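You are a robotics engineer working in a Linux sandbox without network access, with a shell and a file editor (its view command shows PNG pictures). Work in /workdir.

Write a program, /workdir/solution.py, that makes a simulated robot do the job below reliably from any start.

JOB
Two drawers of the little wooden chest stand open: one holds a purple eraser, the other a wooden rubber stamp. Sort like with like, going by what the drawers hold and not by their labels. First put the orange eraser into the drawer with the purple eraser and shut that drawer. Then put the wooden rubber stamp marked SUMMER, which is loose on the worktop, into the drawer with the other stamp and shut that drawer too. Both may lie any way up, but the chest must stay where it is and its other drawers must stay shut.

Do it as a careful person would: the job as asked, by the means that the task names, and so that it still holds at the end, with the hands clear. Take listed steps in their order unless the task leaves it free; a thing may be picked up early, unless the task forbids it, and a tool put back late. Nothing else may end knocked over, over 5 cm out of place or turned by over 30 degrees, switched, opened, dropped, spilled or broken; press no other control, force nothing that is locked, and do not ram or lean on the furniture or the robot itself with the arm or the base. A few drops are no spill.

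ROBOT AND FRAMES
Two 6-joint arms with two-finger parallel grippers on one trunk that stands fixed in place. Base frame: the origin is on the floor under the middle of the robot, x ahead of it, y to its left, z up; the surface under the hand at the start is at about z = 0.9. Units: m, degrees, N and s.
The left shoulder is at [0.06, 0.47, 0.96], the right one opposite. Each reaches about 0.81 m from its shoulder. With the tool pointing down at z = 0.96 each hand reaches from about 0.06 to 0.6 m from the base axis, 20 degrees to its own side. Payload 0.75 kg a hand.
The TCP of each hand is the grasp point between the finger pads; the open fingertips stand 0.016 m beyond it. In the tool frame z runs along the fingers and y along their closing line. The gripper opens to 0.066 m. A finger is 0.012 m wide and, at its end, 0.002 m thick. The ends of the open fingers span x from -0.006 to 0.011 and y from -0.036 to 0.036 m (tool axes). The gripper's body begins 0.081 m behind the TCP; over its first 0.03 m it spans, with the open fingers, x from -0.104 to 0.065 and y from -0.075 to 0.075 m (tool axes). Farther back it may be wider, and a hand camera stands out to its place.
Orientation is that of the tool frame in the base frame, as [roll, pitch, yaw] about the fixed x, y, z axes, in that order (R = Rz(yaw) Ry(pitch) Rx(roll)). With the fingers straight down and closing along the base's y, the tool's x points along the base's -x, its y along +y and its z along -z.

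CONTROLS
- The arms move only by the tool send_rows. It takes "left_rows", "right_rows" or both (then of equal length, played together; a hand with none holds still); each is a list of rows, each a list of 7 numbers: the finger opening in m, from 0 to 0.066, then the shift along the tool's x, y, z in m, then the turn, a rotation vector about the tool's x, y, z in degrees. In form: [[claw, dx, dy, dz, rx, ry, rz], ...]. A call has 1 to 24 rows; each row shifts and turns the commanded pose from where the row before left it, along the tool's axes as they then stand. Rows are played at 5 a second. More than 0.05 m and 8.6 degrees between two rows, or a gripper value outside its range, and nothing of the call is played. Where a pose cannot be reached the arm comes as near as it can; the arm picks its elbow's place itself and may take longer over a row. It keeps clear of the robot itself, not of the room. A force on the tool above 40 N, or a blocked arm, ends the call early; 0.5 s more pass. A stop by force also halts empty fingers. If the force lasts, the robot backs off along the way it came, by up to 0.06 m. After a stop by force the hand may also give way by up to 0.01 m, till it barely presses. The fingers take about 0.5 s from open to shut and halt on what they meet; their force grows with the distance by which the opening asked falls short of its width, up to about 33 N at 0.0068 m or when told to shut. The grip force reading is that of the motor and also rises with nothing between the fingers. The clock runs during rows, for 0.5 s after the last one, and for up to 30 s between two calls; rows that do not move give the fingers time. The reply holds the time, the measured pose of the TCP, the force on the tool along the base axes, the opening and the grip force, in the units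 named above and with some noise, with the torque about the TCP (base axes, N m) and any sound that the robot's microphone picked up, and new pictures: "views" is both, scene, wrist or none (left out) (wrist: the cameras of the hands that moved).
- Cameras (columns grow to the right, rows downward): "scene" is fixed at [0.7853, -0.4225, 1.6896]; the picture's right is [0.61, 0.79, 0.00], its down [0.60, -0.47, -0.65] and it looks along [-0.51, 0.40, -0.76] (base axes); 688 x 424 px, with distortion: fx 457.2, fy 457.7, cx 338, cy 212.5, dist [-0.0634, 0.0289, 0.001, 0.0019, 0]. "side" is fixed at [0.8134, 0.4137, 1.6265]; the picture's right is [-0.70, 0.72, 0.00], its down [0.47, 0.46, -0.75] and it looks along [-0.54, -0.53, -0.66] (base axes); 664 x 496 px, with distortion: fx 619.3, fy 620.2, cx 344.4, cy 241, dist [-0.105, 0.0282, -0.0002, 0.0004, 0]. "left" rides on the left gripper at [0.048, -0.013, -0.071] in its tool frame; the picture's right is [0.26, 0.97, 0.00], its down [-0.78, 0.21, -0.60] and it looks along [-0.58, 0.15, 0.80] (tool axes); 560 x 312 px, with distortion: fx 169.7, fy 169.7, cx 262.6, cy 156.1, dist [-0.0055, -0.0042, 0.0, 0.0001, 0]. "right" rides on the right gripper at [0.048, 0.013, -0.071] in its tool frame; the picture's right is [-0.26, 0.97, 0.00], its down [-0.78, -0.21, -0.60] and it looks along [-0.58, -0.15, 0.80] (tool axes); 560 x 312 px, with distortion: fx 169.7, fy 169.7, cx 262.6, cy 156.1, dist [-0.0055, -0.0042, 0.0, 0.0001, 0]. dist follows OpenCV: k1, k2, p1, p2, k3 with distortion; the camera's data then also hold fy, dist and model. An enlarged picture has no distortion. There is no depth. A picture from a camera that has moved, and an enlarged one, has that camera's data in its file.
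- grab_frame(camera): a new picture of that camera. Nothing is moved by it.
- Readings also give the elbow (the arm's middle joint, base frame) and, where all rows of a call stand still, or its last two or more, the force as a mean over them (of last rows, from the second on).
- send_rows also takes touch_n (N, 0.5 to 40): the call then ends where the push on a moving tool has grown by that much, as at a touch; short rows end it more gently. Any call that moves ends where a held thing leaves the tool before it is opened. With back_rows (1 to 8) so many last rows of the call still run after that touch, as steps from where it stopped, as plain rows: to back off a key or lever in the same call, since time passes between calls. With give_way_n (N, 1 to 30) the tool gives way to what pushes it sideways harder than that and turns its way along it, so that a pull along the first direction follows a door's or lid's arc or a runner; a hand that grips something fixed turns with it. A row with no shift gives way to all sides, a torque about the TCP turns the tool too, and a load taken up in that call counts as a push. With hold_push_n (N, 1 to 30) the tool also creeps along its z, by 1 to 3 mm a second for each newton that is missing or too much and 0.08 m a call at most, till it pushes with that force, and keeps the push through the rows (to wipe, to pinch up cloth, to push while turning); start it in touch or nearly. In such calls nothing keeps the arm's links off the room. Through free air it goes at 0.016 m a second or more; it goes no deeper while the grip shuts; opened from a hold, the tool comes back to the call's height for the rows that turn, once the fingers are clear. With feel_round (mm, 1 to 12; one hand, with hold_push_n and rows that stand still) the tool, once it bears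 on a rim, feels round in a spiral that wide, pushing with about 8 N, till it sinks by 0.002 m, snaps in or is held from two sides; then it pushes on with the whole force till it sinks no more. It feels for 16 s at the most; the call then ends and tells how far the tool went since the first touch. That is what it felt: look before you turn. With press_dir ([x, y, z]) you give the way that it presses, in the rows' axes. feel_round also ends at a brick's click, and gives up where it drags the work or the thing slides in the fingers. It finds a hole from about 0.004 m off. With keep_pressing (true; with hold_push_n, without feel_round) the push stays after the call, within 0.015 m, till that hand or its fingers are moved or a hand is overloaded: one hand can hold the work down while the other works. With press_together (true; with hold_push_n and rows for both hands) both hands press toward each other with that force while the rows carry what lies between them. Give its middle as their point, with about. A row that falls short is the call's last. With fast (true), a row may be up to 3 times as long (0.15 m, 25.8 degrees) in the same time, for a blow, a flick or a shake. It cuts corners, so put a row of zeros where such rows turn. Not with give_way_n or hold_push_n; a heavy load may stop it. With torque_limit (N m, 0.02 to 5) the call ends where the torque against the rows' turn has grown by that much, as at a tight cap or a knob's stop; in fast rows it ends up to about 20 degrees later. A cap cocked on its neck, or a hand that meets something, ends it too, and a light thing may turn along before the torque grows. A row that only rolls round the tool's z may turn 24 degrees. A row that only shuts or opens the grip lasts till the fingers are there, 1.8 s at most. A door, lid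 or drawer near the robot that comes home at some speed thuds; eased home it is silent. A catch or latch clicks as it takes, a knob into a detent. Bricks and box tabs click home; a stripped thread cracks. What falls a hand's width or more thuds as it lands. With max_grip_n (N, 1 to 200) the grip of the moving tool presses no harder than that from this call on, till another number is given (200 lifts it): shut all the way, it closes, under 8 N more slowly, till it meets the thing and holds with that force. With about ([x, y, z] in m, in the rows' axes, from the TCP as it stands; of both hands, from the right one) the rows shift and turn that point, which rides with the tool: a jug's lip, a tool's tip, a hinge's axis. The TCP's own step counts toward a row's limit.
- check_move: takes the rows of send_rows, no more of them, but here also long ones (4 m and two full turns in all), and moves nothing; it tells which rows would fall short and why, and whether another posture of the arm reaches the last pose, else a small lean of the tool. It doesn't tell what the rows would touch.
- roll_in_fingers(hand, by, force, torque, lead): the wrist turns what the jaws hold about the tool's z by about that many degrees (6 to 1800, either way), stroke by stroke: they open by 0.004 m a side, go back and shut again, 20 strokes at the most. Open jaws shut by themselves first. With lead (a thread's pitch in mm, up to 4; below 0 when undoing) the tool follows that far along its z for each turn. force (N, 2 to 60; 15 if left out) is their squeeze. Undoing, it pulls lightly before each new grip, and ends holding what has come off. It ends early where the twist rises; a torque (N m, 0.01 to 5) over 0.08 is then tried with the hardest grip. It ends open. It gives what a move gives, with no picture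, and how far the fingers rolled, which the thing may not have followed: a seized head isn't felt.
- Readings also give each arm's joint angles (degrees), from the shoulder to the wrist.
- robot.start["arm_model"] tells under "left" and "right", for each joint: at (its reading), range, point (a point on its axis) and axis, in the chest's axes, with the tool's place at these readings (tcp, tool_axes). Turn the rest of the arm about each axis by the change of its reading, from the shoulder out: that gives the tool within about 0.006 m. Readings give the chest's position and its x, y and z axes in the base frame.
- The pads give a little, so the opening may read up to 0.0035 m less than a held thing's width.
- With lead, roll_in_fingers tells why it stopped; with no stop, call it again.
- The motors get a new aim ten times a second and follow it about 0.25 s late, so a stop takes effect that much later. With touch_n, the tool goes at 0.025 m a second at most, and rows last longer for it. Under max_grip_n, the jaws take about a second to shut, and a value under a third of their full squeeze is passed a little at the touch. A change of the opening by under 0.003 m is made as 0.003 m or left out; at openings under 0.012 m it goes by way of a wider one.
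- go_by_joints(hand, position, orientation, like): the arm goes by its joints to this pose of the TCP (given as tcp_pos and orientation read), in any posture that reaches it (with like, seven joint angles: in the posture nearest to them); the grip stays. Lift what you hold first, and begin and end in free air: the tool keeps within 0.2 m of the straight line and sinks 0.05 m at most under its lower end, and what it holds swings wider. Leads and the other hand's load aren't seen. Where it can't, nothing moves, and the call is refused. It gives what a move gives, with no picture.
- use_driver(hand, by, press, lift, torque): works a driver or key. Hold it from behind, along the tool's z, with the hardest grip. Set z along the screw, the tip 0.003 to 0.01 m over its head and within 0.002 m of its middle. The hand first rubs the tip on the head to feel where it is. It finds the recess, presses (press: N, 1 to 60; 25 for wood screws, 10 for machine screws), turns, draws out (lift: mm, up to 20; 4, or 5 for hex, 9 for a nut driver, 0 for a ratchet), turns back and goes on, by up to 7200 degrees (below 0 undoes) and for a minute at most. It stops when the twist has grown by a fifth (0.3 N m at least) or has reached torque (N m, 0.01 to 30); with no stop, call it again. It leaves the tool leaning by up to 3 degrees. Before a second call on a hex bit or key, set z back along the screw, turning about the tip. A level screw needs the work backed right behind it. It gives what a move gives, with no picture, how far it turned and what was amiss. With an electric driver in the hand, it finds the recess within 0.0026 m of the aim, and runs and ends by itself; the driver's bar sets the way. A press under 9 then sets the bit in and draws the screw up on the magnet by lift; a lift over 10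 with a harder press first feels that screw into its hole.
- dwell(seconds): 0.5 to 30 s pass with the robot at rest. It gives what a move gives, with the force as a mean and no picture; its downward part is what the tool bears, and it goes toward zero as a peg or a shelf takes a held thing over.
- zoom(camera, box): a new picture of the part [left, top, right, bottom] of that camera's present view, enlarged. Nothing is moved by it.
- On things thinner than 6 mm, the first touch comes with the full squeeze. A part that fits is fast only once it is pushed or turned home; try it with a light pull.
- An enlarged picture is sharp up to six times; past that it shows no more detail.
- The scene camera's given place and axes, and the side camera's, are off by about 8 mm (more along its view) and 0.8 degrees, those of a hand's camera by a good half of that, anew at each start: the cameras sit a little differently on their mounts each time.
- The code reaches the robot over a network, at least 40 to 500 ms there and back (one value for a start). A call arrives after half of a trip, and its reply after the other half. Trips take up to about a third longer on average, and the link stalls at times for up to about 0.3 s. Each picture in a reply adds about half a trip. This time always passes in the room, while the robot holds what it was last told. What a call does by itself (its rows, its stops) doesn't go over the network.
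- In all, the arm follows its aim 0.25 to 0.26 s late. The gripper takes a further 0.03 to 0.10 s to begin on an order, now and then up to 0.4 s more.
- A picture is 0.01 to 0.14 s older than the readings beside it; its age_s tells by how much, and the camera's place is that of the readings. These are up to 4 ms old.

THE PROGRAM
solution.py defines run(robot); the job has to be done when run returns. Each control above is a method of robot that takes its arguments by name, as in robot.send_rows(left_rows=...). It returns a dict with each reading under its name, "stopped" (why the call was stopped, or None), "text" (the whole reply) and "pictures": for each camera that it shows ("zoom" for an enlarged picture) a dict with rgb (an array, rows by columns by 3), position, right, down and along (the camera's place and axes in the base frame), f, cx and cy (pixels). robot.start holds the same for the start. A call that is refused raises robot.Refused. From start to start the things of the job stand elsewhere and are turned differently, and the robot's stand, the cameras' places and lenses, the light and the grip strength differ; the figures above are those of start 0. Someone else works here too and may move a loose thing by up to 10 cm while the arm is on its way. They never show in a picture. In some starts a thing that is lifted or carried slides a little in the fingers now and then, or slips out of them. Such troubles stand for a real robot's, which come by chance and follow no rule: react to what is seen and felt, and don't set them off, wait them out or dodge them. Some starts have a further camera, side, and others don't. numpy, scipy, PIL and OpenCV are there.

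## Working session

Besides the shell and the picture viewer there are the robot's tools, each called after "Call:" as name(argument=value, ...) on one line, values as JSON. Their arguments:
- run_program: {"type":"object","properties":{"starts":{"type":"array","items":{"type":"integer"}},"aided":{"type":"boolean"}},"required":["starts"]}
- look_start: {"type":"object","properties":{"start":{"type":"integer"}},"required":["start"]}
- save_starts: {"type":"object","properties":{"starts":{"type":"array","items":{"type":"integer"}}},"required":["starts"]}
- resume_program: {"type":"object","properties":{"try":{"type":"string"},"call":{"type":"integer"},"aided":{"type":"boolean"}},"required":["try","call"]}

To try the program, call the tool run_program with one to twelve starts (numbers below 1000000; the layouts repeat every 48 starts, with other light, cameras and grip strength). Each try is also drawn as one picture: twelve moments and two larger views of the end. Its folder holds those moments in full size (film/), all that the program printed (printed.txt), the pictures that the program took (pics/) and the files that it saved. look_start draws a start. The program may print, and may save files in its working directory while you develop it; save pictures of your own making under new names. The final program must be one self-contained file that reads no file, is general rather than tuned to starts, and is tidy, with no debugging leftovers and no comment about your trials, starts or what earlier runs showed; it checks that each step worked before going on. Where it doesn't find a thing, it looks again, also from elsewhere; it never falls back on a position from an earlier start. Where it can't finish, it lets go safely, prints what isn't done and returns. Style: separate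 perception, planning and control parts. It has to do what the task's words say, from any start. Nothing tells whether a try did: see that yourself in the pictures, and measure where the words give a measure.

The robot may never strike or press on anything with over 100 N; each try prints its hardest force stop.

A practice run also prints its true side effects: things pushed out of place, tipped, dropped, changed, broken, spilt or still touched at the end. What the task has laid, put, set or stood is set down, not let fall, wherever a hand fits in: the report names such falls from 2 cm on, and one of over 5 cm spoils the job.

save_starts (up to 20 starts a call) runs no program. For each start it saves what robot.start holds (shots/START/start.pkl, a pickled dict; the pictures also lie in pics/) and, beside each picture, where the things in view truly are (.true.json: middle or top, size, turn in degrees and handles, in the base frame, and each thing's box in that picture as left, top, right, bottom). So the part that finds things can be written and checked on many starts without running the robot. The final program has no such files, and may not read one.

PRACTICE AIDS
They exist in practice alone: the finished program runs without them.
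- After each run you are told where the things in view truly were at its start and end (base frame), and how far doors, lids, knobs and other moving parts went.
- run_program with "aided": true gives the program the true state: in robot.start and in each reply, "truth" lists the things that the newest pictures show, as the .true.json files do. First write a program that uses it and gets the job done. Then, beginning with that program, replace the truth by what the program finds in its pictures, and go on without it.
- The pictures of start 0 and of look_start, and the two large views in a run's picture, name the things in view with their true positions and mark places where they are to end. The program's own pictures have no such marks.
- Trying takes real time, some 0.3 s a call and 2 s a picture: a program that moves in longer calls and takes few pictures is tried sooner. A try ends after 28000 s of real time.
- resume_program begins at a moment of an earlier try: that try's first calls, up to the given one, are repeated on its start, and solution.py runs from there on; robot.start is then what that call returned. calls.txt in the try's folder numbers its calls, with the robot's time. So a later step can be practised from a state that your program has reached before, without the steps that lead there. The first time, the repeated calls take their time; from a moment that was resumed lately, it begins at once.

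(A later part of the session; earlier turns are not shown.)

```bash
cd /workdir && wc -l parts/*.py && cat dev/build.sh
```

```text
  157 parts/10_geometry.py
  217 parts/20_models.py
   51 parts/25_kinematics.py
  241 parts/30_fit.py
  107 parts/35_cameras.py
  232 parts/40_search.py
  281 parts/50_planning.py
  109 parts/60_control.py
  458 parts/70_job.py
 1853 total
#!/bin/bash
cd /workdir; cat parts/*.py > solution.py; [ "$1" = dev ] && cat dev/wrap.py >> solution.py; python -m py_compile solution.py
```

```bash
cd /workdir && cat parts/00*.py parts/10*.py parts/20*.py parts/25*.py 2>/dev/null
```

```text
"""Sorts the eraser and the stamp into the chest's open drawers and shuts them.

Parts: geometry, models, perception, planning, control, the job.
Lengths are in m and poses are 4x4 matrices. Angles are in radians, except for those given to turn().
"""
import cv2
import numpy as np
from scipy.linalg import block_diag
from scipy.spatial.transform import Rotation

MM = 1e-3
DEG = np.pi / 180
HANDS = ("left", "right")
TABLE_Z = 0.9
UP = np.array([0.0, 0.0, 1.0])


class Setback(Exception):
    """A step didn't work this time, and may be tried again."""


class Failure(Exception):
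    """A step could not be done."""


# =============================================================================
# Geometry
# =============================================================================

def unit(v):
    v = np.asarray(v, float)
    return v / np.maximum(np.linalg.norm(v, axis=-1, keepdims=True), 1e-12)


def exp_rotation(vector):
    vector = np.asarray(vector, float)
    return Rotation.from_rotvec(vector.reshape(-1, 3)).as_matrix().reshape(vector.shape + (3,))


def log_rotation(matrix):
    return Rotation.from_matrix(matrix).as_rotvec()


def pose(position=(0, 0, 0), rotation=np.eye(3)):
    """The pose, or stack of poses, with this position and rotation."""
    position, rotation = np.asarray(position, float), np.asarray(rotation, float)
    result = np.zeros(np.broadcast_shapes(position.shape[:-1], rotation.shape[:-2]) + (4, 4))
    result[..., :3, :3], result[..., :3, 3], result[..., 3, 3] = rotation, position, 1
    return result


def turn(axis, degrees):
    """The pose, or stack of poses, that turns about the axis "x", "y" or "z"."""
    angle = np.asarray(degrees, float)[..., None] * DEG
    return pose(rotation=exp_rotation(angle * np.eye(3)["xyz".index(axis)]))


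def shift(x=0.0, y=0.0, z=0.0):
    return pose(np.stack(np.broadcast_arrays(x, y, z), -1))


def inverse(frame):
    return np.linalg.inv(frame)


def carry(frame, points):
    """Points given in a frame (or in each of a stack of frames), in the frame's parent."""
    return np.asarray(points) @ np.swapaxes(frame[..., :3, :3], -1, -2) + frame[..., None, :3, 3]


def heading(frame):
    """The direction of the frame's x axis seen from above, in degrees."""
    return np.arctan2(frame[..., 1, 0], frame[..., 0, 0]) / DEG


def gap(a, b):
    """The distance and the angle between two poses."""
    return np.linalg.norm(a[:3, 3] - b[:3, 3]), np.linalg.norm(log_rotation(a[:3, :3].T @ b[:3, :3]))


def blend(a, b, share):
    """The pose that lies this share of the way from a to b."""
    rotation = a[:3, :3] @ exp_rotation(share * log_rotation(a[:3, :3].T @ b[:3, :3]))
    return pose(a[:3, 3] + share * (b[:3, 3] - a[:3, 3]), rotation)


def twist_between(a, b):
    """The twist (rotation vector, shift of the origin) that takes the pose a to a pose b near it."""
    rotation = log_rotation(b[:3, :3] @ a[:3, :3].T)
    return np.r_[rotation, b[:3, 3] - a[:3, 3] + np.cross(a[:3, 3], rotation)]


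def twisted(frame, twist):
    """The pose that a small twist takes this one to."""
    position = frame[:3, 3] + twist[3:] + np.cross(twist[:3], frame[:3, 3])
    return pose(position, exp_rotation(twist[:3]) @ frame[:3, :3])


def twist_map(frame):
    """The matrix that gives twists in a frame as twists in its parent."""
    rotation = frame[:3, :3]
    return np.block([[rotation, np.zeros((3, 3))], [np.cross(frame[:3, 3], rotation.T).T, rotation]])


def freedom(frame, turns, shifts):
    """Ways in which something may be off, as twists: the spreads about a frame's axes (degrees) and along them (mm)."""
    return twist_map(frame) * np.r_[np.multiply(turns, DEG), np.multiply(shifts, MM)]


def ramp(values, zero, one):
    return np.clip((values - zero) / (one - zero), 0, 1)


def shrunk(box, margin):
    """A box [low corner, high corner], or a stack of boxes, less a margin on every side."""
    return np.asarray(box) + np.array([[1], [-1]]) * margin


def box_corners(box):
    return np.stack(np.meshgrid(*np.transpose(box), indexing="ij"), -1).reshape(-1, 3)


def box_frame_points(box, step):
    """Points along the twelve edges of a box."""
    low, high = np.asarray(box, float)
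    axes = [np.linspace(a, b, int((b - a) / step) + 2) for a, b in zip(low, high)]
    grid = np.stack(np.meshgrid(*axes), -1).reshape(-1, 3)
    return grid[((grid == low) | (grid == high)).sum(1) >= 2]


def box_grid(box, counts):
    """Points spread through a box."""
    axes = [np.linspace(a, b, count) for a, b, count in zip(*box, counts)]
    return np.stack(np.meshgrid(*axes), -1).reshape(-1, 3)


def ray_depth(origin, rays, boxes):
    """How many of its lengths each ray goes before it enters one of the boxes."""
    if not len(boxes):
        return np.full(len(rays), np.inf)
    rays = np.where(np.abs(rays) < 1e-12, 1e-12, rays)
    crossings = (np.asarray(boxes)[None] - origin) / rays[:, None, None]
    enter, leave = crossings.min(2).max(-1), crossings.max(2).min(-1)
    return np.where((enter < leave) & (leave > 0), enter, np.inf).min(1)


def box_distance(points, boxes):
    """The distance of each point from the nearest box, below zero inside one."""
    points = np.asarray(points, np.float32)
    nearest = np.full(points.shape[:-1], np.inf, np.float32)
    for low, high in np.asarray(boxes, np.float32):
        x, y, z = (np.abs(points[..., k] - (low[k] + high[k]) / 2) - (high[k] - low[k]) / 2 for k in range(3))
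        outside = np.sqrt(np.maximum(x, 0) ** 2 + np.maximum(y, 0) ** 2 + np.maximum(z, 0) ** 2)
        nearest = np.minimum(nearest, outside + np.minimum(np.maximum(np.maximum(x, y), z), 0))
    return nearest


# =============================================================================
# Models: the shapes of the chest, the things and the hand
# =============================================================================

class Shape:
    """Solid boxes and the straight edges that show on them.

    An edge is (start, end, lit) or (start, end, lit, radius). lit points from the edge into the
    brighter face, and is zero where that isn't known. A rounded edge is given by its axis, with lit
    pointing into the body; it shows only in the outline.
    """

    def __init__(self, boxes, edges, step):
        self.boxes = np.array(boxes, float).reshape(-1, 2, 3)
        rows = []
        for start, end, lit, *radius in edges:
            span = np.subtract(end, start)
            count = max(2, int(np.linalg.norm(span) / step))
            rows += [[*(start + span * (k + 0.5) / count), *unit(span), *unit(lit), sum(radius)] for k in range(count)]
        self.points, self.tangents, self.lit, self.radii = np.split(np.array(rows), [3, 6, 9], axis=1)

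    def seen_from(self, eye):
        """The edge points that show from this place, with their tangents and lit sides."""
        outward = unit(np.cross(self.tangents, self.points - eye))
        outward *= -np.sign((outward * self.lit).sum(1, keepdims=True))
        points = self.points + self.radii * outward
        lit = np.where(self.radii > 0, -outward, self.lit)
        keep = ray_depth(eye, points - eye, shrunk(self.boxes, 0.2 * MM)) > 1
        keep &= (lit * self.lit).sum(1) >= 0.7 * (self.radii[:, 0] > 0)
        return points[keep], self.tangents[keep], lit[keep]


def rounded_edges(box, radius):
    """The twelve edges of a box with rounded edges."""
    core = shrunk(box, radius)
    corners = box_corners(core)
    return [(a, b, np.sign(core.mean(0) - a) * (a == b), radius)
            for i, a in enumerate(corners) for b in corners[:i] if (a == b).sum() == 2]


def box_edges(box):
    """The twelve edges of a box whose top is its brightest face."""
    (x0, y0, z0), (x1, y1, z1) = box
    ring = [(x0, y0), (x1, y0), (x1, y1), (x0, y1)]
    edges = []
    for a, b in zip(ring, ring[1:] + ring[:1]):
        inward = unit([a[1] - b[1], b[0] - a[0], 0])
        edges += [((*a, z1), (*b, z1), inward), ((*a, z0), (*b, z0), UP), ((*a, z0), (*a, z1), (0, 0, 0))]
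    return edges


class Chest:
    """The chest. Its frame lies mid-front at its foot, with x into it and z up."""

    BODY = np.array([[0, -120, 0], [110, 120, 104]]) * MM
    COLUMNS = np.array([-78.67, 0.0, 78.67]) * MM      # the drawers' middles along y
    HALF, WALL, TRAVEL, LENGTH = 36 * MM, 3 * MM, 75 * MM, 102 * MM
    BOTTOM, FLOOR, RIM, CEILING = 55 * MM, 58 * MM, 98 * MM, 100 * MM
    SHUT, KNOB_OPENING = 1.2 * MM, 34 * MM             # how far a shut drawer may stand out; the fingers round a knob
    LABEL = ((-22, 82), (22, 82), (22, 94), (-22, 94))
    ROW_PITCH, KNOB_Z, KNOB_RADIUS, KNOB_LENGTH = 50 * MM, 70 * MM, 7 * MM, 17 * MM

    def __init__(self, frame, out):
        self.frame = frame
        self.out = list(out)                           # how far each top drawer stands out

    def with_out(self, column, out):
        return Chest(self.frame, self.out[:column] + [out] + self.out[column + 1:])

    def corners(self, margin=0.0, column=None):
        """The corners of the whole chest, or of a top drawer when open, in the base frame."""
        box = np.array([(-self.TRAVEL, *self.BODY[0, 1:]), self.BODY[1]])
        if column is not None:
            box = self.with_out(column, self.TRAVEL).drawer_box(column)
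        return carry(self.frame, box_corners(shrunk(box, -margin)))

    def drawer_box(self, column):
        """The part of a top drawer that stands out."""
        y = self.COLUMNS[column]
        return np.array([(-self.out[column], y - self.HALF, self.BOTTOM), (0, y + self.HALF, self.RIM)])

    def drawer_boards(self, column):
        y, front = self.COLUMNS[column], -self.out[column]
        back, inner = front + self.LENGTH, self.HALF - self.WALL
        return [((front, y - self.HALF, self.BOTTOM), (front + self.WALL, y + self.HALF, self.RIM)),
                ((front, y - self.HALF, self.BOTTOM), (back, y - inner, self.RIM)),
                ((front, y + inner, self.BOTTOM), (back, y + self.HALF, self.RIM)),
                ((front, y - self.HALF, self.BOTTOM), (back, y + self.HALF, self.FLOOR))]

    def knob_box(self, column, top_row=True):
        y, r = self.COLUMNS[column], self.KNOB_RADIUS
        front, z = (-self.out[column], self.KNOB_Z) if top_row else (0, self.KNOB_Z - self.ROW_PITCH)
        return (front - self.KNOB_LENGTH, y - r, z - r), (front, y + r, z + r)

    def drawer_edges(self, column):
        y, front = self.COLUMNS[column], -self.out[column]
        if self.out[column] < 4 * MM:
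            return self.front_edges(y, front, 0)
        w, i, behind, rim, low = self.HALF, self.HALF - self.WALL, front + self.WALL, self.RIM, self.BOTTOM
        edges = [((front, y - w, rim), (front, y + w, rim), (1, 0, 0)),
                 ((behind, y - i, rim), (behind, y + i, rim), (-1, 0, 0)),
                 ((front, y - w, low), (front, y + w, low), UP)]
        for s in (-1, 1):
            edges += [((front, y + s * w, rim), (0, y + s * w, rim), (0, -s, 0)),
                      ((behind, y + s * i, rim), (0, y + s * i, rim), (0, s, 0)),
                      ((front, y + s * w, low), (0, y + s * w, low), UP),
                      ((front, y + s * w, low), (front, y + s * w, rim), (0, 0, 0))]
        return edges

    def front_edges(self, y, x, drop):
        w, low, top = self.HALF, self.BOTTOM - drop, self.RIM - drop
        return [((x, y - w, top), (x, y + w, top), -UP), ((x, y - w, low), (x, y + w, low), UP),
                ((x, y - w, low), (x, y - w, top), (0, 1, 0)), ((x, y + w, low), (x, y + w, top), (0, -1, 0))]

    def face_edges(self, column):
        """The edges of a top drawer's front and of its label, which show how far it stands out."""
        y, front = self.COLUMNS[column], -self.out[column]
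        label = [(front, y + a * MM, z * MM) for a, z in self.LABEL]
        edges = self.front_edges(y, front, 0) + list(zip(label, label[1:] + label[:1]))
        return [(start, end, (0, 0, 0)) for start, end, *_ in edges]

    def solids(self):
        boxes = [self.BODY]
        for column in range(3):
            boxes += [self.knob_box(column), self.knob_box(column, top_row=False)]
            if self.out[column] > 1 * MM:
                boxes += self.drawer_boards(column)
        return boxes

    def shape(self):
        edges = box_edges(self.BODY)
        for column, y in enumerate(self.COLUMNS):
            edges += self.drawer_edges(column) + self.front_edges(y, 0, self.ROW_PITCH)
        return Shape(self.solids(), edges, 5 * MM)


class Thing:
    """A small block. Its frame lies in its middle, with x along its length."""

    ROUNDING = 2 * MM

    def __init__(self, name, half, shape, rolls, coloured, colour):
        self.name, self.half, self.shape = name, np.array(half) * MM, shape
        self.rests = [turn("x", roll) for roll in rolls]               # the ways in which it can lie
        self.coloured, self.colour = np.array(coloured) * MM, colour   # the part that it is known by
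        self.corners = box_corners(self.box())

    def box(self, margin=0.0):
        return shrunk([-self.half, self.half], -margin)

    def upright(self, frame):
        """The turn about its length that brings its z nearest to up, and its half sizes in that frame."""
        rolls = turn("x", np.arange(4) * 90)
        roll = rolls[np.argmax((frame @ rolls)[:, 2, 2])]
        return roll, np.abs(self.half @ roll[:3, :3])


def eraser_shape():
    sleeve = np.array([[-29.8, -11.1, -6], [8.3, 11.1, 6]]) * MM
    rubber = np.array([[-31, -11, -5.9], [31, 11, 5.9]]) * MM
    bare = np.array([[7, -11, -5.9], [31, 11, 5.9]]) * MM
    edges = [(start, end, (0, 0, 0)) for start, end, _ in box_edges(sleeve)]
    edges += [edge for edge in rounded_edges(bare, 2 * MM) if max(edge[0][0], edge[1][0]) > 20 * MM]
    edges += [edge for edge in rounded_edges(rubber, 2 * MM) if max(edge[0][0], edge[1][0]) < 0]
    return Shape([sleeve, shrunk(rubber, 0.6 * MM)], edges, 1.7 * MM)


def stamp_shape():
    wood = np.array([[-27, -14, -8.8], [27, 14, 13]]) * MM
    rubber = np.array([[-25, -12, -13], [25, 12, -8.8]]) * MM
    label = np.array([[-22.75, -9.9, 0], [22.75, 9.9, 13]]) * MM
    return Shape([shrunk(wood, 0.75 * MM), rubber], rounded_edges(wood, 2.5 * MM) + box_edges(label)[::3], 1.7 * MM)


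SLEEVE, BLOCK = [[-29, -10, -5], [8, 10, 5]], [[-26, -13, -8], [26, 13, 12]]
ORANGE_ERASER = Thing("orange eraser", (31, 11, 6), eraser_shape(), (0, 90), SLEEVE, "orange")
PURPLE_ERASER = Thing("purple eraser", (31, 11, 6), eraser_shape(), (0,), SLEEVE, "purple")
LOOSE_STAMP = Thing("SUMMER stamp", (27, 14, 13), stamp_shape(), (0, 90, 180), BLOCK, "wood")
OTHER_STAMP = Thing("other stamp", (27, 14, 13), stamp_shape(), (0,), BLOCK, "wood")


class Gripper:
    """The hand's shape in the tool frame."""

    OPEN, TIP = 0.066, np.array([3.3, 0, 16]) * MM
    BODY = np.array([[[-35, -76, -112], [28, 76, -81]], [[-104, -25, -145], [-60, 25, -95]],
                     [[-121, -25, -145], [-104, 25, -112]], [[33, -26, -92], [65, 26, -65]],
                     [[-30, -30, -215], [30, 30, -112]]]) * MM

    @staticmethod
    def section(opening, side, back):
        """The corners of a finger's cross-section this many mm from its tip: inner then outer, for low then high x."""
        x = (-1.6 - 0.362 * min(back, 70), 8.2 + 0.196 * back if back < 56 else 31)
        y = (0.099 * back, 1.7 + min(0.449 * back, 28))
        return np.array([(a * MM, side * (opening / 2 + b * MM), Gripper.TIP[2] - back * MM) for a in x for b in y])

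    @staticmethod
    def hulls(opening):
        return [np.concatenate([Gripper.section(opening, side, back) for back in part])
                for side in (-1, 1) for part in ((0, 55), (55, 62, 85))]

    @staticmethod
    def finger_points(opening):
        backs = [*range(0, 48, 4), 50, 56, 64, 74, 86]
        return np.concatenate([Gripper.section(opening, side, back) for side in (-1, 1) for back in backs])

    @staticmethod
    def outline(opening):
        """The fingers' edges as the hand's own camera sees them against something bright."""
        edges = []
        for side in (-1, 1):
            tip, near, far = (Gripper.section(opening, side, back) for back in (0, 40, 50))
            edges += [(tip[3], near[3], (0, side, 0)), (tip[0], far[0], (-1, 0, 0)),
                      (tip[0], tip[2], (0, -side, 0)), (tip[2], tip[3], (1, 0, 0))]
        return Shape([], edges, 1 * MM)


class Kinematics:
    """An arm. Its joints: heading, the upper arm's rise, the elbow's bend, and the wrist's roll, pitch and roll."""

    LOW = np.array([-170, 14, 13, -130, 14, -170]) * DEG
    HIGH = np.array([170, 170, 160, 130, 124, 170]) * DEG
    AXES = "zyyxyx"
    SIGNS = np.array([1, -1, 1, 1, 1, 1])

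    def __init__(self, start, hand):
        model = start["arm_model"][hand]
        points = np.r_[model["point"], [model["tcp"]]] @ np.array(start["chest axes"]) + start["chest position"]
        self.shoulder = points[1]
        self.upper, self.fore, self.hand = np.linalg.norm(points[[3, 5, 7]] - points[[1, 3, 5]], axis=1)
        self.end = shift(self.hand) @ turn("y", 90)
        self.error = np.zeros(9)                       # to be added to the joints' readings and the shoulder's place

    def links(self, joints):
        """The frame of each joint, once it has turned."""
        frame, frames, joints = pose(self.shoulder + self.error[6:]), [], joints + self.error[:6]
        for k, length in enumerate((0, 0, self.upper, self.fore, 0, 0)):
            frame = frame @ shift(length) @ turn(self.AXES[k], self.SIGNS[k] * joints[..., k] / DEG)
            frames.append(frame)
        return frames

    def forward(self, joints):
        return self.links(joints)[-1] @ self.end

    def twists(self, joints):
        """The twist of the tool for each part of the error, as columns."""
        frames = self.links(joints)
        axes = np.array([sign * f[:3, "xyz".index(axis)] for f, axis, sign in zip(frames, self.AXES, self.SIGNS)])
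        return np.c_[np.r_[axes.T, np.cross([f[:3, 3] for f in frames], axes).T], np.eye(6)[:, 3:]]

    def inverse(self, tool):
        """The joints for a pose or a stack of poses. Out of reach, the elbow's bend is below zero."""
        wrist = tool @ inverse(self.end)
        x, y, z = np.moveaxis(wrist[..., :3, 3] - self.shoulder - self.error[6:], -1, 0)
        cosine = (x * x + y * y + z * z - self.upper ** 2 - self.fore ** 2) / (2 * self.upper * self.fore)
        bend = np.arccos(np.clip(cosine, -1, 1))
        azimuth = np.arctan2(y, x)
        rise = np.arctan2(z, np.hypot(x, y)) + np.arctan2(self.fore * np.sin(bend), self.upper + self.fore * np.cos(bend))
        m = turn("y", (rise - bend) / DEG) @ turn("z", -azimuth / DEG) @ wrist
        joints = [azimuth, rise, bend - np.maximum(cosine - 1, 0), np.arctan2(m[..., 1, 0], -m[..., 2, 0]),
                  np.arccos(np.clip(m[..., 0, 0], -1, 1)), np.arctan2(m[..., 0, 1], m[..., 0, 2])]
        return np.stack(joints, -1) - self.error[:6]

    def room(self, joints):
        """How far the joints are from their nearest limit, in degrees; below zero past it."""
        return np.minimum(joints - self.LOW, self.HIGH - joints).min(-1) / DEG
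```

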